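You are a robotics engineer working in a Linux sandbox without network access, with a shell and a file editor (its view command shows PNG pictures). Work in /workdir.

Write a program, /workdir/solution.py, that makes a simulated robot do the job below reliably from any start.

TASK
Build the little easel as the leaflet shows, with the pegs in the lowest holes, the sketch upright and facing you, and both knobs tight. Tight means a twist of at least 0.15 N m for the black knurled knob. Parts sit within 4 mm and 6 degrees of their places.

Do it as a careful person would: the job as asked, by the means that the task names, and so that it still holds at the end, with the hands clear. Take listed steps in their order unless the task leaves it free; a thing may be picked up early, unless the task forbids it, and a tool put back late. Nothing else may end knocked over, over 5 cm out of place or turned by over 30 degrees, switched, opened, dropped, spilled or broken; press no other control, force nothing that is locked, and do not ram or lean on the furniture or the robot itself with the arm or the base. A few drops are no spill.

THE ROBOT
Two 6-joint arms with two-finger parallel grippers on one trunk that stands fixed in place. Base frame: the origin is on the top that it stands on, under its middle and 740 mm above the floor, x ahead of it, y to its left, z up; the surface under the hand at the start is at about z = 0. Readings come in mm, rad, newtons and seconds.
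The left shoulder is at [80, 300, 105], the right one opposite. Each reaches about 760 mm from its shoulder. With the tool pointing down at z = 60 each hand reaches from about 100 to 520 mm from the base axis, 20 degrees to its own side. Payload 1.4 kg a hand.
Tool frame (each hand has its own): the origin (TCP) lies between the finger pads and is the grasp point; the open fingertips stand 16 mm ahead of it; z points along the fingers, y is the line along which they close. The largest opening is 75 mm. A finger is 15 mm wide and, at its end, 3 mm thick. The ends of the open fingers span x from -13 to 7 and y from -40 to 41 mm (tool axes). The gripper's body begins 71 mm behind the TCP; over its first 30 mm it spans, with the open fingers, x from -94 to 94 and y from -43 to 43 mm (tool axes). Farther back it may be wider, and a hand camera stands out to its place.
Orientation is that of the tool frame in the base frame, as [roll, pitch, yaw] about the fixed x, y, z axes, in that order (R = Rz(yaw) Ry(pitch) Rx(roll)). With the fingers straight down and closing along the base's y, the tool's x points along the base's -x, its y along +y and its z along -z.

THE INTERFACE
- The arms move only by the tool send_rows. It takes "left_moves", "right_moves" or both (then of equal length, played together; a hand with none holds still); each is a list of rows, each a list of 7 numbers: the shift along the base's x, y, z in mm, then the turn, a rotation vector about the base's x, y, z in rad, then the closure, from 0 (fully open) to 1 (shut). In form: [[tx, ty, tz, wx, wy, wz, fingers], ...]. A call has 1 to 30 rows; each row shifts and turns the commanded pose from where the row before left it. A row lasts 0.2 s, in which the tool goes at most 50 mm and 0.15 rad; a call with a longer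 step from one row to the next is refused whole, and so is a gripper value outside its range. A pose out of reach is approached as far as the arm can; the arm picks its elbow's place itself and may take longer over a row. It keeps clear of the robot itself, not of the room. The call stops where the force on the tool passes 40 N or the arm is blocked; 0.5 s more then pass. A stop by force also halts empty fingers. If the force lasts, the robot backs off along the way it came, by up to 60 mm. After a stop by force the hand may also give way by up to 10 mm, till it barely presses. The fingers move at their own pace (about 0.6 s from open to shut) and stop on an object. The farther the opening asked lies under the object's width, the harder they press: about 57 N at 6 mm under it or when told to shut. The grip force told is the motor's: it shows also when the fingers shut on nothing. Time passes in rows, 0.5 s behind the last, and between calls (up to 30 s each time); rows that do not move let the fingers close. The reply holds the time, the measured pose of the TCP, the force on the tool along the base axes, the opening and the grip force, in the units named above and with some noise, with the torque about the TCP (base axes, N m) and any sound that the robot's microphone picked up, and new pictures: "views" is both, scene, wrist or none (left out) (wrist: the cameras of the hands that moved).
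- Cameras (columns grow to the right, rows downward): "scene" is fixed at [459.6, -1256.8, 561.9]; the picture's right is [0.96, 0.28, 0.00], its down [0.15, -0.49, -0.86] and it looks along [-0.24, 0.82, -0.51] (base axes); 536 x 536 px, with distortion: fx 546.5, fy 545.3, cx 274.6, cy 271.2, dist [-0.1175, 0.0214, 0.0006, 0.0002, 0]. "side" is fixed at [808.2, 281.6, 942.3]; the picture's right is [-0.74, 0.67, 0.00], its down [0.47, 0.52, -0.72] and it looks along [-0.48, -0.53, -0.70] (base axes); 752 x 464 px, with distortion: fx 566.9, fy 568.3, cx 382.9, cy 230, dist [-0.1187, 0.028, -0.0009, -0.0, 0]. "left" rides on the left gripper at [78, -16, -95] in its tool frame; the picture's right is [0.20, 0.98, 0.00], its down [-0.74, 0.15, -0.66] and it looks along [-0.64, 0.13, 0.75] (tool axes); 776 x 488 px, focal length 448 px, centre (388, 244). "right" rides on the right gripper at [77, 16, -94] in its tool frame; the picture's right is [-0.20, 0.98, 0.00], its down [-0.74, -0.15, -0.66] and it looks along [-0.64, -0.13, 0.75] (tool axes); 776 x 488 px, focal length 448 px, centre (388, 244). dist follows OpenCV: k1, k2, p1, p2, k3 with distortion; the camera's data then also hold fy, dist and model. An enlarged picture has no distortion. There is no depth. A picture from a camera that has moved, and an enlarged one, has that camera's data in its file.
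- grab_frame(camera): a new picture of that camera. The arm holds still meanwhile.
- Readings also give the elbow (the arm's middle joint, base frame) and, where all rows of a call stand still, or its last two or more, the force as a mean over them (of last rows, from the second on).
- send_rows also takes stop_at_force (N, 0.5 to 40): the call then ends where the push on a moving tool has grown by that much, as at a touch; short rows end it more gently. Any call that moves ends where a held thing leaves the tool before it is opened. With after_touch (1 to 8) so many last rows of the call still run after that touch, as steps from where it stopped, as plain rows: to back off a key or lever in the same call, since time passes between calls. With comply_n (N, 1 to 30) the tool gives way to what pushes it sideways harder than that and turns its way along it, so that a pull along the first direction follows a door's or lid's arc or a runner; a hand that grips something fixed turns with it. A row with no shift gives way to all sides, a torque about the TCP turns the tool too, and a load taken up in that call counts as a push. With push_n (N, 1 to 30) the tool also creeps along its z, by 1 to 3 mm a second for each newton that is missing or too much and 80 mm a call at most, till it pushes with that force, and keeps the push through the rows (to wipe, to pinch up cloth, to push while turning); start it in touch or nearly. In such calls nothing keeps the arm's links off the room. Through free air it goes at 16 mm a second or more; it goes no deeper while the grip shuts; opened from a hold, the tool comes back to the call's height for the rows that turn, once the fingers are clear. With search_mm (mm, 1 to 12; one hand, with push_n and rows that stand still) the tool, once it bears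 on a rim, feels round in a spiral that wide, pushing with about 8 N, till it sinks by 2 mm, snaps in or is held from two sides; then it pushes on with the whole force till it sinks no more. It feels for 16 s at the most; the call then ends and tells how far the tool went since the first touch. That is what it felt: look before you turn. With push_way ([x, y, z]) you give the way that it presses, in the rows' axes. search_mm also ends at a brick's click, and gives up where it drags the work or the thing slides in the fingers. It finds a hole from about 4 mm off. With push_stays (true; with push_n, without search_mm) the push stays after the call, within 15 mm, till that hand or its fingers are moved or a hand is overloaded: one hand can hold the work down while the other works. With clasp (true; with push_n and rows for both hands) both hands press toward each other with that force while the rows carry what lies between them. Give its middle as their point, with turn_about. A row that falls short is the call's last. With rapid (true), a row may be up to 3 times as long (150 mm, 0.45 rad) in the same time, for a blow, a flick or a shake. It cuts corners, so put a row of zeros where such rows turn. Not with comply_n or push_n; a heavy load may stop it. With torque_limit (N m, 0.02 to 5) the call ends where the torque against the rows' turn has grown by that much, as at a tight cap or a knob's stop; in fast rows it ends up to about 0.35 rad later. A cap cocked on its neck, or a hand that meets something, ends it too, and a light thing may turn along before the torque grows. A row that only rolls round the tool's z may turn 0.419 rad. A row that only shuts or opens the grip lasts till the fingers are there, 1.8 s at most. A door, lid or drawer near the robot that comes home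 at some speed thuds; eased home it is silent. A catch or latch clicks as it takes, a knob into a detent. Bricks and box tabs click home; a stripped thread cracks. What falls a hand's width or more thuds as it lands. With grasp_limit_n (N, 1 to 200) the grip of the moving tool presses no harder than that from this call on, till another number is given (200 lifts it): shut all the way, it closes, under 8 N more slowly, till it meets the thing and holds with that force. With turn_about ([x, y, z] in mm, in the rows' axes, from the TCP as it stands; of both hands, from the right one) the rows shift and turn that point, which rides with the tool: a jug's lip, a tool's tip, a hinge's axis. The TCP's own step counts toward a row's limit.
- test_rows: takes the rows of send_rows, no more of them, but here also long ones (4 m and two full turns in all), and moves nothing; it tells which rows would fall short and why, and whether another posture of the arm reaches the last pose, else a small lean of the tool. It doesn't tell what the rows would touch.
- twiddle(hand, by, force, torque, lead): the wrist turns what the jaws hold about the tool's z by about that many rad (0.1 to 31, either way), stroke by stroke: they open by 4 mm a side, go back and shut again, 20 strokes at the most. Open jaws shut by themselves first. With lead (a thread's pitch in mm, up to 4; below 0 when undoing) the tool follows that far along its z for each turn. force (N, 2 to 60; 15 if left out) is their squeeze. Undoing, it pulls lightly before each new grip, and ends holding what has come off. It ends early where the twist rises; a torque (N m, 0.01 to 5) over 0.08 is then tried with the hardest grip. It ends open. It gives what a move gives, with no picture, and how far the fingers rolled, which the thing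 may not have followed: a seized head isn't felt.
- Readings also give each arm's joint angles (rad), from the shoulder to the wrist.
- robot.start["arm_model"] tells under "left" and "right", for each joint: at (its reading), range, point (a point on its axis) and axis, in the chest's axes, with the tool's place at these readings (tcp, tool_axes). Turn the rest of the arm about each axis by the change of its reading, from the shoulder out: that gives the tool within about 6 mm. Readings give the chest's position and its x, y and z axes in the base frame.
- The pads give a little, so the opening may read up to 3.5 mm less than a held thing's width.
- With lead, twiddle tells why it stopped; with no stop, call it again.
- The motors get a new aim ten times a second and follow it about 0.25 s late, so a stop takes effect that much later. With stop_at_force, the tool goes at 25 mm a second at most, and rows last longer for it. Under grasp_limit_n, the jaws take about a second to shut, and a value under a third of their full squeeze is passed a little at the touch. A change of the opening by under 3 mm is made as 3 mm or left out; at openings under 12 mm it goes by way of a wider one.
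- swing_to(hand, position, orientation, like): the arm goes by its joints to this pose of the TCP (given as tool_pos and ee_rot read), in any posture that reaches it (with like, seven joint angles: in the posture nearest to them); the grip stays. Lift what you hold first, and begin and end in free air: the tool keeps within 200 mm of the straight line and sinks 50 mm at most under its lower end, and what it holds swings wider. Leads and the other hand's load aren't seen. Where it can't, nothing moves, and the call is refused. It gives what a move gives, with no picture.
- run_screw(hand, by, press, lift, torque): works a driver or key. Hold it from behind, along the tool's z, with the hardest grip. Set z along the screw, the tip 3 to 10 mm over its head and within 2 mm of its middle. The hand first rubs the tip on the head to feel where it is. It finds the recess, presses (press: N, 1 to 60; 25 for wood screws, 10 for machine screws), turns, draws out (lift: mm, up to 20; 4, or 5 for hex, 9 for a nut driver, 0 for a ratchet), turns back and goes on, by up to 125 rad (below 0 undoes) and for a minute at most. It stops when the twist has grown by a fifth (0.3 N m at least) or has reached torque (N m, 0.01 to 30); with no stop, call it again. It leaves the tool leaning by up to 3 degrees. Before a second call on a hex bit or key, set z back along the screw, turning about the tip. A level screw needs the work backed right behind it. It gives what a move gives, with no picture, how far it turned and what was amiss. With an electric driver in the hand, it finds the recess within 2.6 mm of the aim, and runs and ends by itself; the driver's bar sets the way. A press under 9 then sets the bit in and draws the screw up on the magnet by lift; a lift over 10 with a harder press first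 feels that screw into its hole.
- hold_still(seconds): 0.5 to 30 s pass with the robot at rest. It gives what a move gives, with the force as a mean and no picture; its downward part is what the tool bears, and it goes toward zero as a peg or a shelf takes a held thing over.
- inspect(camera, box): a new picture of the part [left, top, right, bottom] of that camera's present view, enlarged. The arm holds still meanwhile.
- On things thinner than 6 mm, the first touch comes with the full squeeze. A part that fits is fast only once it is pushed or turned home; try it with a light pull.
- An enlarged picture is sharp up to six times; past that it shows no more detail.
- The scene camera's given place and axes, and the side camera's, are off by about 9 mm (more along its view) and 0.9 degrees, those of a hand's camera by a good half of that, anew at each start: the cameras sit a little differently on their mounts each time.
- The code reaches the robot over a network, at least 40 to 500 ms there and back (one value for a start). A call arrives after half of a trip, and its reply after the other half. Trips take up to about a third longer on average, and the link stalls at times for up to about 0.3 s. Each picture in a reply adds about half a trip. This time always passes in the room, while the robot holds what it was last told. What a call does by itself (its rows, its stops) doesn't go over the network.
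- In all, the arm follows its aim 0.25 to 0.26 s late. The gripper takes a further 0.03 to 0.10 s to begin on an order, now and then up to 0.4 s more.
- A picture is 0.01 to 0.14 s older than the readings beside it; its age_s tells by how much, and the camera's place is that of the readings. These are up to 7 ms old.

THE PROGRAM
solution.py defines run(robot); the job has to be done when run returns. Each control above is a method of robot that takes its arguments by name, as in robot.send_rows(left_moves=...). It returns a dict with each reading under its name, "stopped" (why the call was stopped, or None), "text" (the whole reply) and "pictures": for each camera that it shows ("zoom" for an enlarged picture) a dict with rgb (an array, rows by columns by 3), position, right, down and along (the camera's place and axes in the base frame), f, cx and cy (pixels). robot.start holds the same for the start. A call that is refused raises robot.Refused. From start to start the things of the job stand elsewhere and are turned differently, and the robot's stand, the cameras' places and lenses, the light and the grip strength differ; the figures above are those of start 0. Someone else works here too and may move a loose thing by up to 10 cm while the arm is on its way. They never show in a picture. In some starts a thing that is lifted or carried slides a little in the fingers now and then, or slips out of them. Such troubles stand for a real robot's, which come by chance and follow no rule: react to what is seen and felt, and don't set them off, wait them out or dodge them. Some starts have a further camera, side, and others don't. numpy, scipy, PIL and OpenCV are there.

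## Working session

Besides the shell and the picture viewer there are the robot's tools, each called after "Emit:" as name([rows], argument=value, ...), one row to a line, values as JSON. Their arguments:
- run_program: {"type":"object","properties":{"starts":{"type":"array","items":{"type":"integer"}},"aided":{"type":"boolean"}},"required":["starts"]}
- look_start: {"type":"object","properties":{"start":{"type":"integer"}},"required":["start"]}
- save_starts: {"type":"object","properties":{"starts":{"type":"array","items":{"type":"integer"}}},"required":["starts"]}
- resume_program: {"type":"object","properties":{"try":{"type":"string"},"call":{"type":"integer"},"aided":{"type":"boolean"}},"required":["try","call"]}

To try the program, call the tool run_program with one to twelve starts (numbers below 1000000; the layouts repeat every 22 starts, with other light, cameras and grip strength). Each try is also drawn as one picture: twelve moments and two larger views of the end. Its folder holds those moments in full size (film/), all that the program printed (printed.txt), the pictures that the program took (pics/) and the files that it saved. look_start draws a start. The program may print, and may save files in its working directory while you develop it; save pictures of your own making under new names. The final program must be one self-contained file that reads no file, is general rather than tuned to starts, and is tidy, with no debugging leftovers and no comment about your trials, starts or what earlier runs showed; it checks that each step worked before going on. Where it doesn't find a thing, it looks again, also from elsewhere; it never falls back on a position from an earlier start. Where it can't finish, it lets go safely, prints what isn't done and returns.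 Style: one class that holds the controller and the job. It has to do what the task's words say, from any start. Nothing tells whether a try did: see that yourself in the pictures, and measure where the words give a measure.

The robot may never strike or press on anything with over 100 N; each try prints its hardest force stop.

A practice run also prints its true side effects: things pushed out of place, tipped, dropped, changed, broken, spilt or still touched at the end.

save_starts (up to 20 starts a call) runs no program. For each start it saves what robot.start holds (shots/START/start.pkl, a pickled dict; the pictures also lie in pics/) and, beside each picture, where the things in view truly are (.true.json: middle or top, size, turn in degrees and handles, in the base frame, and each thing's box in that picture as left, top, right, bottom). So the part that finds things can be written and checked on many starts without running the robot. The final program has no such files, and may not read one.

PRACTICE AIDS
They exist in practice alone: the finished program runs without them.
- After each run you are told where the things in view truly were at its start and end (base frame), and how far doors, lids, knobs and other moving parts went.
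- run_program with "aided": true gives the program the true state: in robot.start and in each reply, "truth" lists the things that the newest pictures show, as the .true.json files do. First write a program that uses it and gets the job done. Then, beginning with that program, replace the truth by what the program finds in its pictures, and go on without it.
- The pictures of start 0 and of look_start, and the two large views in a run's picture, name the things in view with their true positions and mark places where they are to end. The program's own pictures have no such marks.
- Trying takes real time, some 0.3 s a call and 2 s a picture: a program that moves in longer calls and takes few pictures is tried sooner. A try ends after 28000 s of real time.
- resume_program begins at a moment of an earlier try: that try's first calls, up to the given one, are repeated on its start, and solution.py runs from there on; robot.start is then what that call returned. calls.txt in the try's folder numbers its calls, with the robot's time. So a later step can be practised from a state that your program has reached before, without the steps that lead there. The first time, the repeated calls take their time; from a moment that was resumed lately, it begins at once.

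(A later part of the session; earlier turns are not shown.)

```bash
cd /workdir; cat geo.py arm.py things.py
```

```text
import cv2
import numpy as np
from scipy.spatial import ConvexHull
from scipy.spatial.transform import Rotation

X, Y, Z = np.eye(3)


# ---------------------------------------------------------------- rigid motions (4 x 4, mm)

def unit(v):
    return np.asarray(v, float) / np.linalg.norm(v)


def cross(a, b):
    return a[..., [1, 2, 0]] * b[..., [2, 0, 1]] - a[..., [2, 0, 1]] * b[..., [1, 2, 0]]


def rot(vector):
    return cv2.Rodrigues(np.array(vector, float))[0]


def rotvec(R):
    return Rotation.from_matrix(R[:3, :3]).as_rotvec()


def frame(p=(0, 0, 0), R=None):
    T = np.eye(4)
    T[:3, 3] = p
    if R is not None:
        T[:3, :3] = R
    return T


def shift(x=0.0, y=0.0, z=0.0):
    return frame((x, y, z))


def turn(axis, degrees):
    return frame(R=rot(np.asarray(axis, float) * np.radians(degrees)))


def flat(x, y, yaw, z=0.0):
    return shift(x, y, z) @ turn(Z, yaw)


def inv(T):
    return frame(-T[:3, :3].T @ T[:3, 3], T[:3, :3].T)


def apply(T, points):
    return np.asarray(points, float) @ T[:3, :3].T + T[:3, 3]


def twist(d):
    return frame(d[:3], rot(d[3:]))


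def untwist(T):
    return np.r_[T[:3, 3], rotvec(T)]


def adjoint(T):
    """Carries a small change of pose (shift, turn) from the frame T into the frame in which T is given."""
    R = T[:3, :3]
    return np.block([[R, np.cross(np.eye(3), T[:3, 3]) @ R], [0 * R, R]])


def between(A, B, share):
    return A @ twist(share * untwist(inv(A) @ B))


def heading(T):
    return np.degrees(np.arctan2(T[1, 0], T[0, 0]))


def wrap(degrees, period=360.0):
    return (degrees + period / 2) % period - period / 2


def gap(A, B):
    """Distance in mm and angle in degrees between two poses."""
    return np.linalg.norm(A[:3, 3] - B[:3, 3]), np.degrees(np.linalg.norm(rotvec(inv(A) @ B)))


def spread(mm, degrees):
    """Standard deviations of a pose along and about its own axes."""
    return np.r_[np.broadcast_to(mm, 3), np.radians(np.broadcast_to(degrees, 3))]


# ---------------------------------------------------------------- shapes
# A shape is a dict of "edges" (rows: end, end, the two faces' normals, the darker side or zeros),
# "rods" (base, axis, radius, length) and "solids" (convex, rows: normal and distance).

def shape(*pieces):
    return {key: [item for piece in pieces for item in piece.get(key, [])] for key in ("edges", "rods", "solids")}


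def prism(outline, axis, low, high):
    """A convex outline, given in the two other axes, drawn out along an axis."""
    way = np.eye(3)[axis]
    ring = np.insert(np.array(outline, float), axis, 0.0, axis=1)
    after = np.roll(ring, -1, axis=0)
    normals = np.array([unit(cross(b - a, way)) for a, b in zip(ring, after)])
    normals *= np.sign(normals[0] @ (ring[0] - ring.mean(0)))
    edges = []
    for a, b, n, before in zip(ring, after, normals, np.roll(normals, 1, axis=0)):
        edges += [(a + low * way, b + low * way, n, -way, 0 * n), (a + high * way, b + high * way, n, way, 0 * n),
                  (a + low * way, a + high * way, n, before, 0 * n)]
    planes = [[*n, n @ a] for a, n in zip(ring, normals)] + [[*way, high], [*-way, -low]]
    return {"edges": edges, "solids": [np.array(planes)]}


def rectangle(u0, u1, v0, v1):
    return [(u0, v0), (u1, v0), (u1, v1), (u0, v1)]


def circle(u, v, radius, corners=12):
    angles = np.arange(corners) * 2 * np.pi / corners
    radius *= 1 + (np.pi / corners) ** 2 / 3
    return list(zip(u + radius * np.cos(angles), v + radius * np.sin(angles)))


def box(x0, x1, y0, y1, z0, z1):
    return prism(rectangle(x0, x1, y0, y1), 2, z0, z1)


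def opening(outline, axis, level, facing, dark=1.0, skip=()):
    """The rim of a hole in the face that lies at this level and looks along or against the axis."""
    normal = np.eye(3)[axis] * facing
    ring = np.insert(np.array(outline, float), axis, level, axis=1)
    edges = []
    for i, (a, b) in enumerate(zip(ring, np.roll(ring, -1, axis=0))):
        inward = unit(cross(b - a, normal))
        if i not in skip:
            edges.append((a, b, normal, normal, dark * inward * np.sign(inward @ (ring.mean(0) - a))))
    return {"edges": edges}


def rod(u, v, radius, low, high, ends=(True, True)):
    """A cylinder along z."""
    body = prism(circle(u, v, radius, 16), 2, low, high)
    rims = [e for i, e in enumerate(body["edges"]) if i % 3 < 2 and ends[i % 3]]
    return {"edges": rims, "solids": body["solids"], "rods": [(np.array([u, v, low]), Z, radius, high - low)]}


def hull(points):
    return np.unique((ConvexHull(points).equations * [1, 1, 1, -1]).round(5), axis=0)


def skin(corners, spacing):
    """Points spread over the surface of the corners' convex hull."""
    points = []
    for triangle in corners[ConvexHull(corners).simplices]:
        count = int(np.ptp(triangle, axis=0).max() / spacing * 3) + 1
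        i, j = np.triu_indices(count + 1)
        points.append(np.c_[i, j - i, count - j] / count @ triangle)
    points = np.concatenate(points)
    return np.r_[corners, points[np.unique(np.round(points / spacing), axis=0, return_index=True)[1]]]


def wire(model, spacing=8.0):
    """Points along a shape's edges."""
    lines = [edge[:2] for edge in model["edges"]] + [(a, a + axis * length) for a, axis, _, length in model["rods"]]
    points = np.concatenate([np.linspace(a, b, int(np.linalg.norm(b - a) / spacing) + 2) for a, b in lines])
    return points[np.unique(np.round(points / 3), axis=0, return_index=True)[1]]


def moved(model, T):
    R = T[:3, :3]
    return {"edges": [np.r_[apply(T, edge[:2]), np.array(edge[2:]) @ R.T] for edge in model.get("edges", [])],
            "rods": [(apply(T, base), R @ axis, *sizes) for base, axis, *sizes in model.get("rods", [])],
            "solids": [np.c_[s[:, :3] @ R.T, s[:, 3] + s[:, :3] @ R.T @ T[:3, 3]] for s in model["solids"]]}


# ---------------------------------------------------------------- pictures

def camera_pose(picture):
    axes = np.array([picture["right"], picture["down"], picture["along"]], float).T
    return frame(picture["position"], Rotation.from_matrix(axes).as_matrix())


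def make_view(picture):
    """An undistorted picture with its lens and the channels in which edges are sought."""
    rgb = np.ascontiguousarray(picture["rgb"])
    f, centre = picture["f"], np.array([picture["cx"], picture["cy"]], float) - 0.5
    if picture.get("dist") is not None and np.any(picture["dist"]):
        given = np.array([[f, 0, centre[0]], [0, picture.get("fy", f), centre[1]], [0, 0, 1]])
        wanted = np.array([[f, 0, centre[0]], [0, f, centre[1]], [0, 0, 1]])
        rgb = cv2.undistort(rgb, given, np.array(picture["dist"], float), None, wanted)
    soft = cv2.GaussianBlur(rgb.astype(np.float32), (0, 0), 0.7)
    red, green, blue = np.moveaxis(np.sqrt(soft / np.percentile(soft[::4, ::4, 1], 90) + 0.05), 2, 0)
    channels = np.dstack([(red + green + blue) / 3, 1.2 * (red - blue)]).astype(np.float32)
    grain = np.median(np.linalg.norm(channels[::3, 2:] - channels[::3, :-2], axis=2)) / 2
    return {"rgb": rgb, "channels": channels, "grain": 0.005 + 1.5 * grain, "f": f, "centre": centre,
            "pose": camera_pose(picture)}


def pixels(view, points):
    """Where points, given in the camera's frame, show in its picture."""
    return points[..., :2] / np.maximum(points[..., 2:], 1.0) * view["f"] + view["centre"]


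def in_picture(view, uv, margin=0):
    height, width = view["rgb"].shape[:2]
    return (uv >= margin).all(-1) & (uv[..., 0] < width - 1 - margin) & (uv[..., 1] < height - 1 - margin)


def behind(points, eye, solids, inset):
    """Which points lie behind one of the convex solids, seen from the eye."""
    covered = np.zeros(len(points), bool)
    for planes in solids:
        room = planes[:, 3] - inset - planes[:, :3] @ eye
        rate = (points - eye) @ planes[:, :3].T
        at = room / np.where(np.abs(rate) < 1e-9, 1e-9, rate)
        covered |= np.where(rate < 0, at, 0).max(1) < np.where(rate >= 0, at, 1).min(1).clip(None, 1)
    return covered


def visible_pieces(view, model, T, others=(), size=12.0):
    """Short pieces of the model's edges that the picture should show: middle, half span, darker side."""
    eye = inv(T)[:3, 3]
    edges = np.array(model["edges"]).reshape(-1, 5, 3)
    sight = eye - (edges[:, 0] + edges[:, 1]) / 2
    sight /= np.linalg.norm(sight, axis=1)[:, None]
    edges = list(edges[np.maximum((sight * edges[:, 2]).sum(1), (sight * edges[:, 3]).sum(1)) > 0.08])
    for base, axis, radius, length in model["rods"]:
        out = eye - base - axis * ((eye - base) @ axis)
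        ratio = min(radius / np.linalg.norm(out), 1.0)
        for side in (-1, 1):
            a = base + radius * (ratio * unit(out) + side * np.sqrt(1 - ratio ** 2) * cross(axis, unit(out)))
            edges.append(np.array([a, a + axis * length, 0 * a, 0 * a, 0 * a]))
    if not edges:
        return np.zeros((3, 0, 3))
    edges = np.array(edges)
    ends = pixels(view, apply(T, edges[:, :2]))
    lengths = np.linalg.norm(ends[:, 0] - ends[:, 1], axis=1)
    counts = np.where(lengths < 1.5, 0, np.clip(np.round(lengths / size), 1, 60)).astype(int)
    index = np.repeat(np.arange(len(edges)), counts)
    share = (np.arange(len(index)) - np.repeat(np.cumsum(counts) - counts, counts) + 0.5) / counts[index]
    span = (edges[:, 1] - edges[:, 0])[index]
    middle = edges[index, 0] + span * share[:, None]
    seen = apply(T, middle)
    uv = pixels(view, seen)
    keep = (seen[:, 2] > 15) & in_picture(view, uv, 3) & ~behind(middle, eye, model["solids"], 0.5)
    keep[keep] = ~behind(seen[keep], np.zeros(3), others, -0.7)
    return middle[keep], (span / counts[index, None] / 2)[keep], edges[index, 4][keep]


def edge_profiles(view, T, pieces, reach):
    """How much of an edge there is across each piece, and how the piece moves across itself with the pose."""
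    middle, half, dark = pieces
    seen = apply(T, middle)
    uv = pixels(view, seen)
    along = (pixels(view, apply(T, middle + half)) - pixels(view, apply(T, middle - half))) / 2
    normal = along[:, ::-1] * [1, -1] / np.linalg.norm(along, axis=1)[:, None]
    steps = np.arange(-reach - 1, reach + 2)
    grid = (uv[:, None, None] + along[:, None, None] * np.linspace(-0.7, 0.7, 5)[None, :, None, None]
            + normal[:, None, None] * steps[None, None, :, None]).astype(np.float32)
    samples = cv2.remap(view["channels"], grid.reshape(-1, len(steps), 2), None, cv2.INTER_LINEAR,
                        borderMode=cv2.BORDER_REPLICATE).reshape(len(uv), 5, len(steps), 2).mean(1)
    slope = (samples[:, 2:] - samples[:, :-2]) / 2
    strength = np.linalg.norm(slope, axis=2)
    darker = np.sign(((pixels(view, apply(T, middle + dark * 0.1)) - uv) * normal).sum(1).round(6))
    strength[slope[:, :, 0] * darker[:, None] > 0] *= 0.25
    pull = view["f"] / seen[:, 2:] * np.c_[normal, -(normal * seen[:, :2]).sum(1) / seen[:, 2]] @ T[:3, :3]
    return strength, np.c_[pull, cross(middle, pull)]


def edge_peaks(view, strength, most=8):
    """Offsets in pixels and weights (0 to 1) of the clearest edges in each profile."""
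    left, mid, right = strength[:, :-2], strength[:, 1:-1], strength[:, 2:]
    height = np.where((mid > left) & (mid >= right), mid, 0.0)
    order = np.argsort(-height, axis=1)[:, :most]
    left, mid, right, height = (np.take_along_axis(a, order, 1) for a in (left, mid, right, height))
    fine = np.clip(0.5 * (left - right) / np.minimum(left - 2 * mid + right, -1e-9), -0.5, 0.5)
    weight = height ** 4 / (height ** 4 + view["grain"] ** 4) * (0.5 + 0.5 * height / (height + 0.04))
    return order + 1 + fine - (strength.shape[1] - 1) / 2, weight


def align(offsets, weights, J, root, start, tolerance, rounds):
    """Pulls many guesses of a pose's change (in units of root) onto the nearest edges; gives them with scores."""
    A = J @ root
    outer = (A[:, :, None] * A[:, None, :]).reshape(len(A), -1)
    guesses = start
    for width in np.geomspace(tolerance[0], tolerance[1], rounds):
        miss = offsets[None] - (guesses @ A.T)[:, :, None]
        like = weights[None] * np.exp(-0.5 * (miss / width) ** 2)
        total = like.sum(2) + 0.1
        trust = like.sum(2) / total * (like * weights[None]).sum(2) / total / (3 * width ** 2)
        aim = (like * offsets[None]).sum(2) / (like.sum(2) + 1e-12)
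        H = (trust @ outer).reshape(-1, A.shape[1], A.shape[1]) + np.eye(A.shape[1])
        guesses = np.linalg.solve(H, ((trust * aim) @ A)[:, :, None])[:, :, 0]
    like = (weights[None] * np.exp(-0.5 * ((offsets[None] - (guesses @ A.T)[:, :, None]) / 1.2) ** 2)).max(2)
    return guesses, like, trust


def search(view, model, T, others, root, change, random):
    """The likeliest change of the pose T within the doubt (root of its covariance), sought around the given one."""
    pose = T @ twist(change)
    pieces = visible_pieces(view, model, pose, others, 18.0)
    if len(pieces[0]) < 5:
        return change
    sway = np.linalg.norm(edge_profiles(view, pose, pieces, 1)[1] @ root, axis=1)
    reach = int(np.clip(3.3 * np.percentile(sway, 90), 6, 90))
    strength, J = edge_profiles(view, pose, pieces, reach)
    offsets, weights = edge_peaks(view, strength)
    width, A = max(reach / 14, 1.5), J @ root
    cells = np.arange(-reach, reach + 1)
    table = (weights[:, :, None] * np.exp(-0.5 * ((offsets[:, :, None] - cells) / width) ** 2)).max(1)
    here = np.linalg.solve(root, change)
    guesses = np.r_[[here], random.normal(size=(3000, 6)) * random.uniform(0.3, 1.5, (3000, 1))]
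    if change.any():
        loose = np.linalg.cholesky(np.linalg.inv(A.T @ A / (3 * len(A) * width ** 2) + np.eye(6)))
        guesses[1:] = here + 1.5 * guesses[1:] @ loose.T
    for jitter in (0.35, 0.15, 0.0):
        at = np.clip(np.round((guesses - here) @ A.T).astype(int) + reach, 0, 2 * reach)
        guesses = guesses[np.argsort(0.4 * (guesses ** 2).sum(1) - table[np.arange(len(A)), at].sum(1))[:50]]
        if jitter:
            guesses = np.r_[guesses, np.repeat(guesses, 25, axis=0) + jitter * random.normal(size=(1250, 6))]
    guesses, like, _ = align(offsets + (J @ change)[:, None], weights, J, root, np.r_[guesses, [here]], (width, 1.0), 7)
    best = root @ guesses[np.argmax(like.sum(1) - 0.4 * (guesses ** 2).sum(1))]
    return untwist(inv(T) @ pose @ twist(best - change))


def fit(view, model, T, doubt, others=()):
    """The model's pose in the camera's frame, from a guess and its doubt (deviations or a covariance).

    Gives the pose, what the picture alone tells about it (the inverse of a covariance), the share
    of the expected edges that were found, and how many pieces were expected."""
    cover = np.diag(doubt ** 2) if np.ndim(doubt) == 1 else doubt
    root = np.linalg.cholesky(cover + 1e-12 * np.eye(6))
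    random = np.random.default_rng(0)
    change = np.zeros(6)
    for _ in range(2):
        change = search(view, model, T, others, root, change, random)
    for widths in ((2.5, 1.0), (1.2, 0.7)):
        pose = T @ twist(change)
        pieces = visible_pieces(view, model, pose, others)
        if len(pieces[0]) < 5:
            return {"pose": T, "share": 0.0, "pieces": 0}
        strength, J = edge_profiles(view, pose, pieces, 7)
        offsets, weights = edge_peaks(view, strength, 3)
        start = np.linalg.solve(root, change)[None]
        guesses, like, trust = align(offsets + (J @ change)[:, None], weights, J, root, start, widths, 5)
        change = untwist(inv(T) @ pose @ twist(root @ guesses[0] - change))
    return {"pose": T @ twist(change), "info": (J.T * trust[0]) @ J, "pull": np.linalg.solve(root.T, guesses[0]),
            "share": float((like[0] > 0.25).mean()), "pieces": len(J), "odds": float(np.linalg.norm(guesses[0]))}
from geo import *

# ---------------------------------------------------------------- the arms

STANDS = {"left": (60, 300, 0), "right": (60, -300, 0)}
LINKS = np.array([[0, 0, 0], [20, 0, 105], [0, 0, 264], [-60, 0, 245], [0, 0, 73.9], [0, 0, 0]])
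AXES = [2, 1, 1, 1, 0, 2]
REACH = np.array([44, 0, 167.0])
LIMITS = np.array([[-2.0, -1.536, 0.45, -1.536, -1.536, -2.059], [2.0, 2.059, 3.054, 1.536, 1.536, 2.059]])
FLEX = np.radians([0, 0.07, 0.1, 0.55, 0.4, 0.55])
MOUNTS = {"left": twist([77.8, -16.1, -95.3, -0.5996, -0.4879, 1.3035]),
          "right": twist([77.8, 16.1, -95.3, -0.5154, -0.6321, 1.6896])}


def spin(axis, angles):
    """Turns about x, y or z (0, 1, 2) by an array of angles in rad."""
    T = np.tile(np.eye(4), np.shape(angles) + (1, 1))
    i, j = (axis + 1) % 3, (axis + 2) % 3
    T[..., i, i] = T[..., j, j] = np.cos(angles)
    T[..., j, i] = np.sin(angles)
    T[..., i, j] = -np.sin(angles)
    return T


def chain(hand, q):
    """The frames of the six links and of the tool, for one or many sets of joint angles."""
    T, frames = frame(STANDS[hand]), []
    for i, (link, axis) in enumerate(zip(LINKS, AXES)):
        T = T @ frame(link) @ spin(axis, q[..., i])
        frames.append(T)
    return np.stack(frames + [T @ frame(REACH)], axis=-3)


def joints(hand, T):
    """The joint angles for one or many poses of the tool; a pose out of reach gives a straight elbow."""
    wrist = T[..., :3, 3] - T[..., :3, :3] @ REACH - STANDS[hand]
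    pan = np.arctan2(wrist[..., 1], wrist[..., 0])
    R = spin(2, -pan) @ T
    pitch = np.arctan2(R[..., 0, 2], R[..., 2, 2]) % (2 * np.pi)
    out = np.hypot(wrist[..., 0], wrist[..., 1]) - LINKS[1, 0] - LINKS[4, 2] * np.sin(pitch)
    up = wrist[..., 2] - LINKS[1, 2] - LINKS[4, 2] * np.cos(pitch)
    upper, fore = np.linalg.norm(LINKS[2:4], axis=1)
    bend = np.arccos(np.clip((out ** 2 + up ** 2 - upper ** 2 - fore ** 2) / (2 * upper * fore), -1, 1))
    shoulder = np.arctan2(out, up) - np.arctan2(fore * np.sin(bend), upper + fore * np.cos(bend))
    elbow = bend - np.arctan2(LINKS[3, 0], LINKS[3, 2])
    return np.stack([pan, shoulder, elbow, pitch - shoulder - elbow, -np.arcsin(np.clip(R[..., 1, 2], -1, 1)),
                     np.arctan2(R[..., 1, 0], R[..., 1, 1])], axis=-1)


def slack(q):
    """How far in degrees the joints are from the nearest limit."""
    return np.degrees(np.minimum(q - LIMITS[0], LIMITS[1] - q).min(-1))


def burden(hand, q):
    """The torque in N m that the arm's own weight puts on each joint, roughly."""
    F = chain(hand, q)
    at = F[:, :3, 3]
    masses = [((at[1] + at[2]) / 2, 1.2, 2), ((at[2] + at[3]) / 2, 0.9, 3), (at[3] * 0.5 + at[4] * 0.5, 0.45, 4),
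              (apply(F[5], [0, 0, 36]), 0.35, 5), (apply(F[6], [-38, 0, -85]), 0.7, 6)]
    axes = F[np.arange(6), :3, AXES]
    return sum(np.where(np.arange(6) < count, (cross(place - at[:6], -Z) * axes).sum(1), 0) * kg * 0.00981
               for place, kg, count in masses)


def corners(x0, x1, y0, y1, z0, z1):
    return np.array([[x, y, z] for x in (x0, x1) for y in (y0, y1) for z in (z0, z1)], float)


def arm_pieces(hand):
    """Convex pieces of an arm: the link that carries each, the way it goes as the fingers open, planes, points."""
    tip = np.r_[corners(-7, 4.5, 0, 3.3, 16, 16), corners(-31, 5, 0, 8, -11, -11)]
    root = np.r_[corners(-31, 5, 0, 8, -11, -11), corners(-62, 5, 1, 22, -45, -45), corners(-93, 5, 3, 22, -55, -71)]
    camera = apply(MOUNTS[hand], corners(-12, 12, -12, 12, -27, -1))
    stalk = np.r_[corners(-12, -12, -7, 7, -116, -101), apply(MOUNTS[hand], corners(-7, 7, -7, 7, -21, -7))]
    pieces = [(6, 0, camera, 10), (6, 0, stalk, 11), (6, 0, corners(-94, 10, -43, 43, -101, -71), 14),
              (6, 0, corners(-77, -11, -33, 33, -200, -101), 22), (3, 0, corners(-76, 34, -36, 36, -36, 106), 24),
              (2, 0, corners(-85, -5, -32, 32, 0, 235), 30), (1, 0, corners(-38, 38, -42, 42, 0, 305), 38)]
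    pieces += [(6, side, part * [1, side, 1], gap) for part, gap in ((tip, 6), (root, 11)) for side in (1, -1)]
    return [(link, side, hull(part), skin(np.unique(part, axis=0), gap)) for link, side, part, gap in pieces]


def finger_outline(width):
    """The outline of the two fingers as their own hand's camera sees it, in the tool's frame."""
    edges = []
    for side in (1, -1):
        points = [[4.5, 0, 16], [-6.8, 0, 16], [-52.7, 2.6, -35], [4.5, 3.3, 16], [4.7, 8, -11.3], [5, 21.9, -45]]
        tip, heel, slope, outer, kink, root = (points + Y * width / 2) * [1, side, 1]
        edges += [(heel, slope, X, X, side * Y), (outer, kink, X, X, -side * Y), (kink, root, X, X, -side * Y),
                  (tip, outer, X, X, -Z)]
    return shape({"edges": edges})
from arm import *

# ---------------------------------------------------------------- the kit
# Each part has its origin under its middle or between its holes, x to the easel's front and z up;
# a brace has it under its tall side, and a peg at its tip, with z toward its head.

POSTS = (-60, 60)


def bar(x0, x1, half, height, hole):
    holes = [opening(hole(y), 2, z, facing) for y in POSTS for z, facing in ((height, 1), (0, -1))]
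    return shape(box(x0, x1, -half, half, 0, height), *holes)


def square(half):
    return lambda y: rectangle(-half, half, y - half, y + half)


SHAPES = {
    "plinth": shape(box(-70, 83, -100, 100, 2, 28), opening(rectangle(37.8, 74, -76, 76), 2, 28, 1, 0),
                    *[opening(square(9.2)(y), 2, 28, 1, skip=(3,)) for y in POSTS],
                    *[opening(rectangle(-60.5, -9.2, y - 4.3, y + 4.3), 2, 28, 1, skip=(1,)) for y in POSTS]),
    "trough": shape(prism([(-17, -72), (-14, -75), (14, -75), (17, -72), (17, 72), (14, 75), (-14, 75), (-17, 72)],
                          2, 0, 16)),
    "upright": shape(box(-9, 9, -9, 9, 0, 210), rod(0, 0, 3, 210, 234, (False, True)),
                     *[opening(circle(0, z, 4.15, 8), 0, 9 * f, f) for z in (65.5, 110.5, 155.5) for f in (1, -1)]),
    "brace": shape(prism([(0, 0), (0, 46), (-14, 46), (-50, 14), (-50, 0)], 1, -4, 4)),
    "peg": shape(rod(0, 0, 4, 0, 31, (True, False)), rod(0, 0, 9, 31, 54, (True, False)),
                 opening(circle(0, 0, 7.5, 16), 2, 55, 1, 0)),
    "ledge": shape(bar(-16, 35, 95, 24, square(9.6)), opening(rectangle(15.5, 22.5, -66, 66), 2, 24, 1)),
    "sketch": shape(box(-3, 3, -65, 65, 0, 100)),
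    "clamp": bar(-16, 32, 85, 20, square(10)),
    "rail": bar(-13, 13, 85, 14, lambda y: circle(0, y, 4.2, 8)),
    "knob": shape(rod(0, 0, 14.8, 0, 16), opening(circle(0, 0, 3, 8), 2, 16, 1)),
    "holder": shape(box(-15, 95, -85, 85, 0, 20)),
}
WIRES = {name: wire(model) for name, model in SHAPES.items()}
STOWED = {"sketch": shift(0, 0, 6), "brace 1": shift(85, -65, 8), "brace 2": shift(85, -20, 8),
          "peg 1": shift(65, 22, 3), "peg 2": shift(65, 66, 3)}
LYING = shift(117, 0, 9) @ turn(Y, -90)
PARTS = ["plinth", "holder", "sketch", "trough", "upright 1", "upright 2", "brace 1", "brace 2", "peg 1", "peg 2",
         "ledge", "clamp", "rail", "knob 1", "knob 2"]


def kind(name):
    return name.split()[0]


def grasp(point, down, across, lean):
    """The tool's pose on a part. A lean above 0 lifts the camera, one below 0 lowers it."""
    z = rot(np.radians(lean) * across) @ down
    return frame(point, np.c_[cross(across, z), across, z])


def around(count):
    return [rot(Z * angle) @ X for angle in np.arange(count) * 2 * np.pi / count]


def tipped(point, down, across, lean):
    """A grasp that has the middle of the fingertips at this point."""
    return grasp(point, down, across, lean) @ shift(1, 0, -16)


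WIDTHS = {"trough": 34, "upright": 18, "brace": 8, "peg": 18, "ledge": 51, "sketch": 6, "clamp": 48, "rail": 26, "knob": 30}
GRASPS = {
    "trough": [(abs(y) / 30 + abs(lean) / 30, tipped((0, y, 8.5 + abs(lean) / 10), -Z, way * X, lean))
               for y in (0, -20, 20) for way in (1, -1) for lean in (0, -10, 10, -20)],
    "upright": [((z - 50) / 40 + abs(lean + 30) / 25, tipped(np.array([0, 0, z]) + 4.5 * down, down, way * cross(down, Z), lean))
                for z in (50, 65, 80, 100, 120) for down in around(4) for way in (1, -1)
                for lean in (-36, -30, -24, -16, -8, 0, 15, 30)],
    "brace": [(abs(x + 17) / 10 + abs(z - 19) / 10, tipped((x, 0, z), -Z, way * Y, lean))
              for x in (-11, -14, -17, -21) for z in (19, 23) for way in (1, -1) for lean in range(-65, 45, 5)],
    "peg": [(abs(lean) / 30, tipped((0, 0, 35 + abs(lean) / 10), -Z, across, lean) @ shift(-np.radians(lean) * 8))
            for across in around(24) for lean in (0, -15, 15, 30)],
    "sketch": [(abs(y) / 60 + abs(lean) / 90, tipped((0, y, 76), -Z, way * X, lean))
               for y in range(-45, 46, 15) for way in (1, -1) for lean in range(-50, 31, 10)],
    "knob": [(abs(lean + 30) / 20, tipped((0, 0, 4.5), -Z, across, lean) @ shift(-np.radians(lean) * 4))
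             for across in around(24) for lean in (-36, -30, -24)],
}
for name, x, z in (("ledge", 9.5, 5), ("clamp", 8, 5), ("rail", 0, 4.5)):
    GRASPS[name] = [(abs(y) / 25 + abs(lean) / 40, tipped((x, y, z), -Z, way * X, lean))
                    for y in (0, -10, 10, -20, 20) for way in (1, -1) for lean in range(-45, -10, 5)]
SEATS = {"trough": shift(55.9, 0, 22), "ledge": shift(z=82.5), "sketch": shift(19, 0, 99), "clamp": shift(z=194),
         "rail": shift(z=218)}
for number, y in enumerate(POSTS, 1):
    SEATS |= {f"upright {number}": shift(0, y, 8), f"brace {number}": shift(-9.5, y, 18),
              f"peg {number}": shift(-22, y, 73.5) @ turn(Y, 90), f"knob {number}": shift(0, y, 232)}
```

```bash
cd /workdir; cat core.py
```

```text
from scipy.sparse.csgraph import dijkstra
from things import *

ARMS = {hand: arm_pieces(hand) for hand in STANDS}
TRUNK = box(-50, 50, -50, 50, 0, 900)["solids"]
ON_TABLE = spread([20, 20, 0.3], [0.1, 0.1, 8])
PLAY = np.radians([0.22, 0.17, 0.2, 0.25, 0.25, 0.3])


class Setback(Exception):
    """A step did not go as it should."""


class Core:
    def __init__(self, robot):
        self.robot = robot
        self.random = np.random.default_rng(1)
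        self.reading, self.width, self.force = {}, {}, {}
        self.closure = dict.fromkeys(STANDS, 0.0)
        self.note(robot.start)
        names = PARTS + ["scene", "side"] + [hand + end for hand in STANDS for end in (" eye", " zero", " flex", " play")]
        self.slot = {name: slice(6 * i, 6 * i + 6) for i, name in enumerate(names)}
        self.cover = np.zeros((6 * len(names),) * 2)
        self.parent, self.local = {}, {}
        self.mount = {}
        pictures = robot.start["pictures"]
        for hand in STANDS:
            self.mount[hand] = inv(self.reading[hand]) @ camera_pose(pictures[hand])
            self.believe(hand + " zero", None, np.zeros(6), np.radians([1.5] * 3 + [2.2] * 3))
            self.believe(hand + " flex", None, FLEX.copy(), 0.4 * FLEX)
            self.believe(hand + " play", None, np.zeros(6), PLAY)
            self.parent[hand] = None
            self.believe(hand + " eye", hand, self.mount[hand], spread(5, 0.6))
        self.lens = {name: {key: value for key, value in picture.items() if key != "rgb"} | {"size": picture["rgb"].shape}
                     for name, picture in pictures.items()}
        self.fixed = [name for name in ("scene", "side") if name in pictures]
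        for name in self.fixed:
            self.believe(name, None, camera_pose(pictures[name]), spread([8, 8, 14], 0.9))

    # ------------------------------------------------------------ what is where
    # One Kalman filter holds the arms' errors, the cameras' mounts and every part's pose on its parent.

    def note(self, reply):
        for hand in STANDS:
            if hand + "_tool_pos" in reply:
                R = Rotation.from_euler("xyz", reply[hand + "_ee_rot"]).as_matrix()
                self.reading[hand] = frame(reply[hand + "_tool_pos"], R)
                self.width[hand] = max(reply[hand + "_gripper_width"], 0.0)
                self.force[hand] = np.array(reply[hand + "_force"])
        return reply

    def believe(self, name, parent, value, doubt):
        """Starts an estimate afresh."""
        slot = self.slot[name]
        self.parent[name], self.local[name] = parent, value
        self.cover[slot, :] = self.cover[:, slot] = 0
        self.cover[slot, slot] = np.diag(doubt ** 2)

    def loosen(self, name, doubt, about=np.eye(4)):
        """Adds doubt to a pose, along and about the axes of a frame that is given in the thing's own."""
        A = adjoint(about) * doubt
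        self.cover[self.slot[name], self.slot[name]] += A @ A.T

    def bend(self, hand, q):
        """By how much the joints truly stand beyond their readings."""
        return self.local[hand + " zero"] + self.local[hand + " play"] + self.local[hand + " flex"] * burden(hand, q)

    def angles(self, hand):
        q = joints(hand, self.reading[hand])
        return q + self.bend(hand, q)

    def track(self, name):
        """A thing's pose in the room, and how it changes with the filter's state."""
        T, J = np.eye(4), np.zeros((6, len(self.cover)))
        if name is None:
            return T, J
        if name in STANDS:
            q = self.angles(name)
            F = chain(name, q)
            near = inv(F[6]) @ F[:6]
            axes = near[np.arange(6), :3, AXES]
            J[:, self.slot[name + " zero"]] = J[:, self.slot[name + " play"]] = np.c_[cross(near[:, :3, 3], axes), axes].T
            J[:, self.slot[name + " flex"]] = J[:, self.slot[name + " zero"]] * burden(name, q)
            return F[6], J
        T, J = self.track(self.parent[name])
        J = adjoint(inv(self.local[name])) @ J
        J[:, self.slot[name]] += np.eye(6)
        return T @ self.local[name], J

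    def pose(self, name):
        return self.track(name)[0]

    def relation(self, base, name):
        (A, JA), (B, JB) = self.track(base), self.track(name)
        T = inv(A) @ B
        return T, JB - adjoint(inv(T)) @ JA

    def doubt(self, base, name, point=(0, 0, 0)):
        """How far a point of one thing may be off, seen from another: deviations along the first's axes."""
        H = (adjoint(frame(-np.array(point, float))) @ self.relation(base, name)[1])[:3]
        return np.sqrt(np.diag(H @ self.cover @ H.T))

    def attach(self, name, parent):
        """From now on the thing rides with this parent."""
        A = np.eye(len(self.cover))
        self.local[name], A[self.slot[name]] = self.relation(parent, name)
        self.parent[name] = parent
        self.cover = A @ self.cover @ A.T

    def absorb(self, base, name, pose, info, pull=np.zeros(6)):
        """Takes in a measured pose of one thing seen from another."""
        applied = np.zeros(len(self.cover))
        for _ in range(3):
            T, H = self.relation(base, name)
            gain = self.cover @ H.T @ np.linalg.inv(np.eye(6) + info @ H @ self.cover @ H.T)
            step = gain @ (info @ (untwist(inv(T) @ pose) + H @ applied) + pull) - applied
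            applied += step
            for key, value in self.local.items():
                change = step[self.slot[key]]
                self.local[key] = value + change if value.ndim == 1 else value @ twist(change)
        self.cover = self.cover - gain @ info @ H @ self.cover
        self.cover = (self.cover + self.cover.T) / 2

    def shake(self, hand, before):
        """After a move, the hand's small play no longer is what it was."""
        turned = np.degrees(np.abs(joints(hand, before) - joints(hand, self.reading[hand])))
        keep = np.exp(-np.minimum(turned, 0.5) / 2 - turned / 20)
        slot = self.slot[hand + " play"]
        self.local[hand + " play"] = keep * self.local[hand + " play"]
        self.cover[slot, :] *= keep[:, None]
        self.cover[:, slot] *= keep
        self.cover[slot, slot] += np.diag((1 - keep ** 2) * PLAY ** 2)

    def known(self):
        return [name for name in PARTS if name in self.local]

    def rides(self, name, carrier):
        return name is not None and (name == carrier or self.rides(self.parent[name], carrier))

    def load(self, hand):
        return [name for name in self.known() if self.rides(name, hand)]

    def arm_bodies(self, hand):
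        """An arm's pieces as it stands: (solids, pose in the room)."""
        F = chain(hand, self.angles(hand))
        return [([planes], F[link] @ shift(y=side * self.width[hand] / 2)) for link, side, planes, _ in ARMS[hand]]

    # ------------------------------------------------------------ seeing

    def eye(self, camera):
        return camera + " eye" if camera in STANDS else camera

    def screens(self, camera, name, parts=None):
        """The solids that may hide a thing from a camera, in the room's frame."""
        bodies = [(SHAPES[kind(n)]["solids"], self.pose(n)) for n in self.known() if n != name]
        for hand in STANDS:
            bodies += self.arm_bodies(hand)[2 * (hand == camera):]
        return [s for solids, T in bodies for s in moved({"solids": solids}, T)["solids"]]

    def picture(self, camera, points=None):
        """A view from that camera, enlarged round these points of the room where that shows more."""
        lens = self.lens[camera]
        size = np.array(lens["size"][1::-1], float)
        zoom = 1.0
        if points is not None:
            seen = apply(inv(self.pose(self.eye(camera))), points)
            ray = (seen[:, :2] / np.maximum(seen[:, 2:], 1)).clip(-1, 1)
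            ray *= 1 + (lens["dist"][0] if lens.get("dist") is not None else 0) * (ray ** 2).sum(1, keepdims=True)
            uv = (ray * lens["f"] + [lens["cx"], lens["cy"]]).clip(0, size)
            zoom = min(6.0, (size / (np.ptp(uv, axis=0) + 0.05 * lens["f"])).min(), seen[:, 2].mean() / lens["f"] / 0.2)
        if zoom < 1.3:
            picture = self.robot.grab_frame(camera=camera)["pictures"][camera]
        else:
            half = size / zoom / 2
            middle = np.clip((uv.min(0) + uv.max(0)) / 2, half, size - half)
            window = [int(round(value)) for value in np.r_[middle - half, middle + half]]
            picture = self.robot.inspect(camera=camera, box=window)["pictures"]["zoom"]
        view = make_view(picture) | {"camera": camera}
        if camera in STANDS:
            self.reading[camera] = view["pose"] @ inv(self.mount[camera])
        return view

    def match(self, view, name, model=None, extra=None):
        """Fits a thing to a view from where it is believed to be."""
        eye = self.eye(view["camera"])
        T, H = self.relation(eye, name)
        others = [] if model else moved({"solids": self.screens(view["camera"], name)}, inv(self.pose(eye)))["solids"]
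        cover = H @ self.cover @ H.T + np.diag(spread(0.15, 0.05) ** 2 + (0 if extra is None else extra ** 2))
        return fit(view, model or SHAPES[kind(name)], T, cover, others)

    def accept(self, view, name, found):
        eye = self.eye(view["camera"])
        blur = np.diag(spread(0.12, 0.1) ** 2)
        soften = np.linalg.inv(np.eye(6) + found["info"] @ blur)
        self.absorb(eye, name, found["pose"], soften @ found["info"], soften @ found["pull"])

    def study(self, view, names):
        """Refines the named things from a view. Gives for each True (seen), False (missed) or None (hidden)."""
        verdict = {}
        for name in names:
            found = self.match(view, name)
            self.trace(view, name, found)
            verdict[name] = None if found["pieces"] < 10 else bool(found["share"] > 0.55 and found["odds"] < 5)
            if verdict[name]:
                self.accept(view, name, found)
        return verdict

    def trace(self, view, name, found):
        pass

    def outline(self, name):
        return apply(self.pose(name), WIRES[kind(name)])

    def look(self, camera, names, points=None):
        return self.study(self.picture(camera, points), names)

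    def see_fingers(self, view):
        hand = view["camera"]
        found = self.match(view, hand, finger_outline(self.width[hand]))
        if found["share"] > 0.7:
            self.accept(view, hand, found)

    # ------------------------------------------------------------ keeping clear

    def obstacles(self, hand, skip=(), placed=None):
        """What an arm must keep clear of: (planes, lowest corner, highest corner) in the room's frame."""
        poses = {name: self.pose(name) for name in self.known() if not self.rides(name, hand)} | (placed or {})
        bodies = [(SHAPES[kind(name)]["solids"], T, WIRES[kind(name)]) for name, T in poses.items() if name not in skip]
        other = "left" if hand == "right" else "right"
        if other not in skip:
            bodies += [(solids, T, piece[3]) for (solids, T), piece in zip(self.arm_bodies(other), ARMS[other])]
        bodies.append((TRUNK, np.eye(4), corners(-50, 50, -50, 50, 0, 900)))
        return [(moved({"solids": solids}, T)["solids"], apply(T, points).min(0), apply(T, points).max(0))
                for solids, T, points in bodies]

    def clearance(self, hand, q, obstacles, width, carried=np.zeros((0, 3)), far=40.0):
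        """For each set of joint angles, how near the arm and what it carries come to anything, in mm."""
        F = chain(hand, np.atleast_2d(q))
        clouds = [(link, points + Y * side * width / 2) for link, side, _, points in ARMS[hand]] + [(6, carried)]
        cloud = np.concatenate([points @ F[:, link, :3, :3].transpose(0, 2, 1) + F[:, link, None, :3, 3]
                                for link, points in clouds], axis=1)
        room = np.minimum(cloud[..., 2], far)
        x, y, z = np.ascontiguousarray(cloud.reshape(-1, 3).T)
        for solids, low, high in obstacles:
            near = np.flatnonzero(z < high[2] + far)
            for values, i in ((x, 0), (y, 1), (z, 2)):
                near = near[np.abs(values[near] - (low[i] + high[i]) / 2) < (high[i] - low[i]) / 2 + far]
            for planes in solids if len(near) else ():
                distance = (planes[:, :3] @ cloud.reshape(-1, 3)[near].T - planes[:, 3:]).max(0)
                room.flat[near] = np.minimum(room.flat[near], distance)
        return room.min(1)

    def carried(self, hand):
        return np.concatenate([np.zeros((0, 3))] + [apply(self.relation(hand, name)[0], WIRES[kind(name)])
                                                    for name in self.load(hand)])

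    def route(self, hand, goal, margin=22.0):
        """Joint angles that lead to the goal's and keep clear of everything."""
        obstacles, carried, width = self.obstacles(hand), self.carried(hand), self.width[hand]
        ends = np.array([self.angles(hand), goal])
        room = self.clearance(hand, ends, obstacles, width, carried)
        lever = np.array([420, 400, 330, 230, 180, 110])

        def needed(q):
            away = np.linalg.norm((q[:, None] - ends) * lever, axis=2)
            return np.minimum(margin, (np.minimum(room - 1.5, 0.75 * room) + 0.12 * away).min(1))

        def free(a, b):
            q = np.linspace(a, b, int(np.linalg.norm((b - a) * lever) / 16) + 2)
            return all((self.clearance(hand, part, obstacles, width, carried) >= needed(part)).all()
                       for part in (q[2::4], q[1::2], q[::4]) if len(part))

        if free(*ends):
            return ends
        for wander in (0.2, 0.4, 0.6):
            nodes = ends[0] + np.outer(self.random.uniform(-0.2, 1.2, 260).clip(0, 1), ends[1] - ends[0])
            nodes += wander * (self.random.normal(size=nodes.shape) * [0.5, 0.7, 0.7, 1, 0.7, 1] - [0, 0.7, 0.3, 0.7, 0, 0])
            T = chain(hand, ends)[:, 6]
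            raised = [joints(hand, shift(z=up) @ T[end] @ shift(z=-back))
                      for end in (0, 1) for up, back in ((25, 0), (0, 25), (50, 0), (0, 55), (35, 35), (90, 0))]
            nodes = np.r_[raised, nodes]
            nodes = nodes[slack(nodes) > 3]
            nodes = np.r_[ends, nodes[self.clearance(hand, nodes, obstacles, width, carried) > needed(nodes) + 2]]
            cost = np.linalg.norm((nodes[:, None] - nodes) * lever, axis=2) + 40
            cost[0, 1] = np.inf
            passed = set()
            for _ in range(120):
                length, before = dijkstra(cost, directed=False, indices=1, return_predecessors=True)
                if not np.isfinite(length[0]):
                    break
                path = [0]
                while path[-1] != 1:
                    path.append(before[path[-1]])
                for a, b in zip(path, path[1:]):
                    if (a, b) not in passed and not free(nodes[a], nodes[b]):
                        cost[a, b] = cost[b, a] = np.inf
                        break
                    passed.add((a, b))
                else:
                    return nodes[path]
        raise Setback(f"the {hand} arm finds no free way")

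    # ------------------------------------------------------------ moving

    def send(self, hand, steps, **options):
        """Plays steps (shift, turn) of one hand. Gives the last reply; a stop ends them."""
        before = self.reading[hand]
        rows = [[*map(float, step), self.closure[hand]] for step in steps]
        for first in range(0, len(rows), 30):
            reply = self.note(self.robot.send_rows(**{hand + "_moves": rows[first:first + 30]}, **options))
            if reply["stopped"]:
                break
        self.shake(hand, before)
        return reply

    def as_read(self, hand, q):
        """What the tool's pose reads when the joints truly stand at these angles."""
        return chain(hand, q - self.bend(hand, q))[6]

    def steps(self, poses, pace):
        """Rows that pass through these poses, none longer than the pace in mm."""
        rows = []
        for A, B in zip(poses, poses[1:]):
            step = np.r_[B[:3, 3] - A[:3, 3], rotvec(B @ inv(A))]
            count = int(max(np.linalg.norm(step[:3]) / pace, np.linalg.norm(step[3:]) / min(0.14, pace / 200))) + 1
            rows += [step / count] * count
        return rows

    def travel(self, hand, T, margin=22.0):
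        """Goes to a pose by a free way."""
        nodes = self.route(hand, joints(hand, T), margin)
        pace = 28 if self.load(hand) else 42
        poses = [self.reading[hand]]
        for a, b in zip(nodes, nodes[1:]):
            F = chain(hand, np.linspace(a, b, 12))[:, 6]
            mm, degrees = np.sum([gap(A, B) for A, B in zip(F, F[1:])], axis=0)
            count = int(max(mm / pace, degrees / pace * 6) * 1.15) + 2
            ease = np.linspace(0, 1, count + 1)[1:]
            poses += [self.as_read(hand, a + (b - a) * (s - np.sin(2 * np.pi * s) / 25)) for s in ease]
        reply = self.send(hand, self.steps(poses, 48) + [np.zeros(6)] * 2)
        if reply["stopped"]:
            raise Setback(f"the {hand} arm was stopped on its way: {reply['stopped']}")

    def shortfall(self, hand, T):
        """The row that would bring the tool to this pose."""
        goal = self.as_read(hand, joints(hand, T))
        return np.r_[goal[:3, 3] - self.reading[hand][:3, 3], rotvec(goal @ inv(self.reading[hand]))]

    def go(self, hand, T, pace=15.0, **options):
        """Goes straight to a pose."""
        step = self.shortfall(hand, T)
        start = self.reading[hand]
        goal = frame(start[:3, 3] + step[:3], rot(step[3:]) @ start[:3, :3])
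        return self.send(hand, self.steps([start, goal], pace) + [np.zeros(6)] * 2, **options)

    def settle(self, hand, T, within=1.0, tries=3, point=(0, 0, 0)):
        """Corrects till a point of the tool is where it would be in this pose. Gives how far it is off."""
        for attempt in range(tries + 1):
            now = self.pose(hand)
            miss = np.linalg.norm(apply(now, point) - apply(T, point))
            if attempt == tries or (miss < within and gap(now, T)[1] < within * 0.8):
                return miss
            self.go(hand, T)

    def grip(self, hand, width, force=None):
        """Opens or shuts to a width in mm, with no more than a force in N."""
        self.closure[hand] = float(np.clip(1 - width / 75, 0, 1))
        self.send(hand, [np.zeros(6)], grasp_limit_n=force or 200)
        return self.width[hand]

    def rate(self, hand, options, stations, most=40):
        """Ranks grasps (cost, the tool's pose on the part) by how well they suit all stations.

        A station is the part's pose, the fingers' opening and the obstacles there."""
        cost, G = np.array([option[0] for option in options]), np.array([option[1] for option in options])
        q = np.array([joints(hand, T @ G) for T, _, _ in stations])
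        free = slack(q).min(0)
        cost = cost + 0.12 * np.clip(14 - free, 0, None) + np.where(free > 3, 0, np.inf)
        order = np.argsort(cost)
        order, ranked = order[np.isfinite(cost[order])], []
        for first in range(0, min(len(order), 10 * most), most):
            index = order[first:first + most]
            room = np.full(len(index), np.inf)
            for angles, (_, width, obstacles) in zip(q, stations):
                room = np.minimum(room, self.clearance(hand, angles[index], obstacles, width, far=12.0))
                index, room = index[room > 1.5], room[room > 1.5]
                if not len(index):
                    break
            ranked += [(cost[i] + 5 / r, G[i]) for i, r in zip(index, room)]
            if len(ranked) >= most / 4:
                break
        return sorted(ranked, key=lambda item: item[0])

    def viewpoint(self, hand, points, distance=220.0, toward=Z, scatter=0.45, skip=None, margin=35.0):
        """A pose of the tool from which its camera sees these points well, from about that direction."""
        count, middle = 2500, (points.min(0) + points.max(0)) / 2
        back = unit(toward) + scatter * self.random.normal(size=(count, 3))
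        back /= np.linalg.norm(back, axis=1)[:, None]
        right = cross(self.random.normal(size=(count, 3)), back)
        right /= np.linalg.norm(right, axis=1)[:, None]
        C = np.tile(np.eye(4), (count, 1, 1))
        stretch = self.random.uniform(0.85, 1.5, count)
        C[:, :3] = np.stack([right, cross(right, back), -back, middle + back * distance * stretch[:, None]], axis=2)
        C = C @ turn(X, -9)
        q = joints(hand, C @ inv(self.local[hand + " eye"]))
        cost = (np.abs(q - self.angles(hand)) @ [1.5, 1, 1, 0.7, 0.7, 0.5] * 0.12 + 2.5 * (1 - back @ unit(toward))
                + 0.8 * np.abs(np.log(stretch)) + np.where(slack(q) > 6, 0, np.inf))
        best = np.argsort(cost)[:60]
        best = best[np.isfinite(cost[best])]
        obstacles = self.obstacles(hand)
        screens = [s for solids, _, _ in self.obstacles(hand, [skip]) for s in solids]
        if len(best):
            best = best[self.clearance(hand, q[best], obstacles, self.width[hand], self.carried(hand)) > margin][:20]
        if not len(best):
            raise Setback(f"the {hand} hand finds no place to look from")
        some = points[::len(points) // 60 + 1]
        hidden = [behind(some, C[i, :3, 3], screens, 1.0).mean() for i in best]
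        return chain(hand, q[best[np.argmin(cost[best] + 2 * np.array(hidden))]])[6]
```

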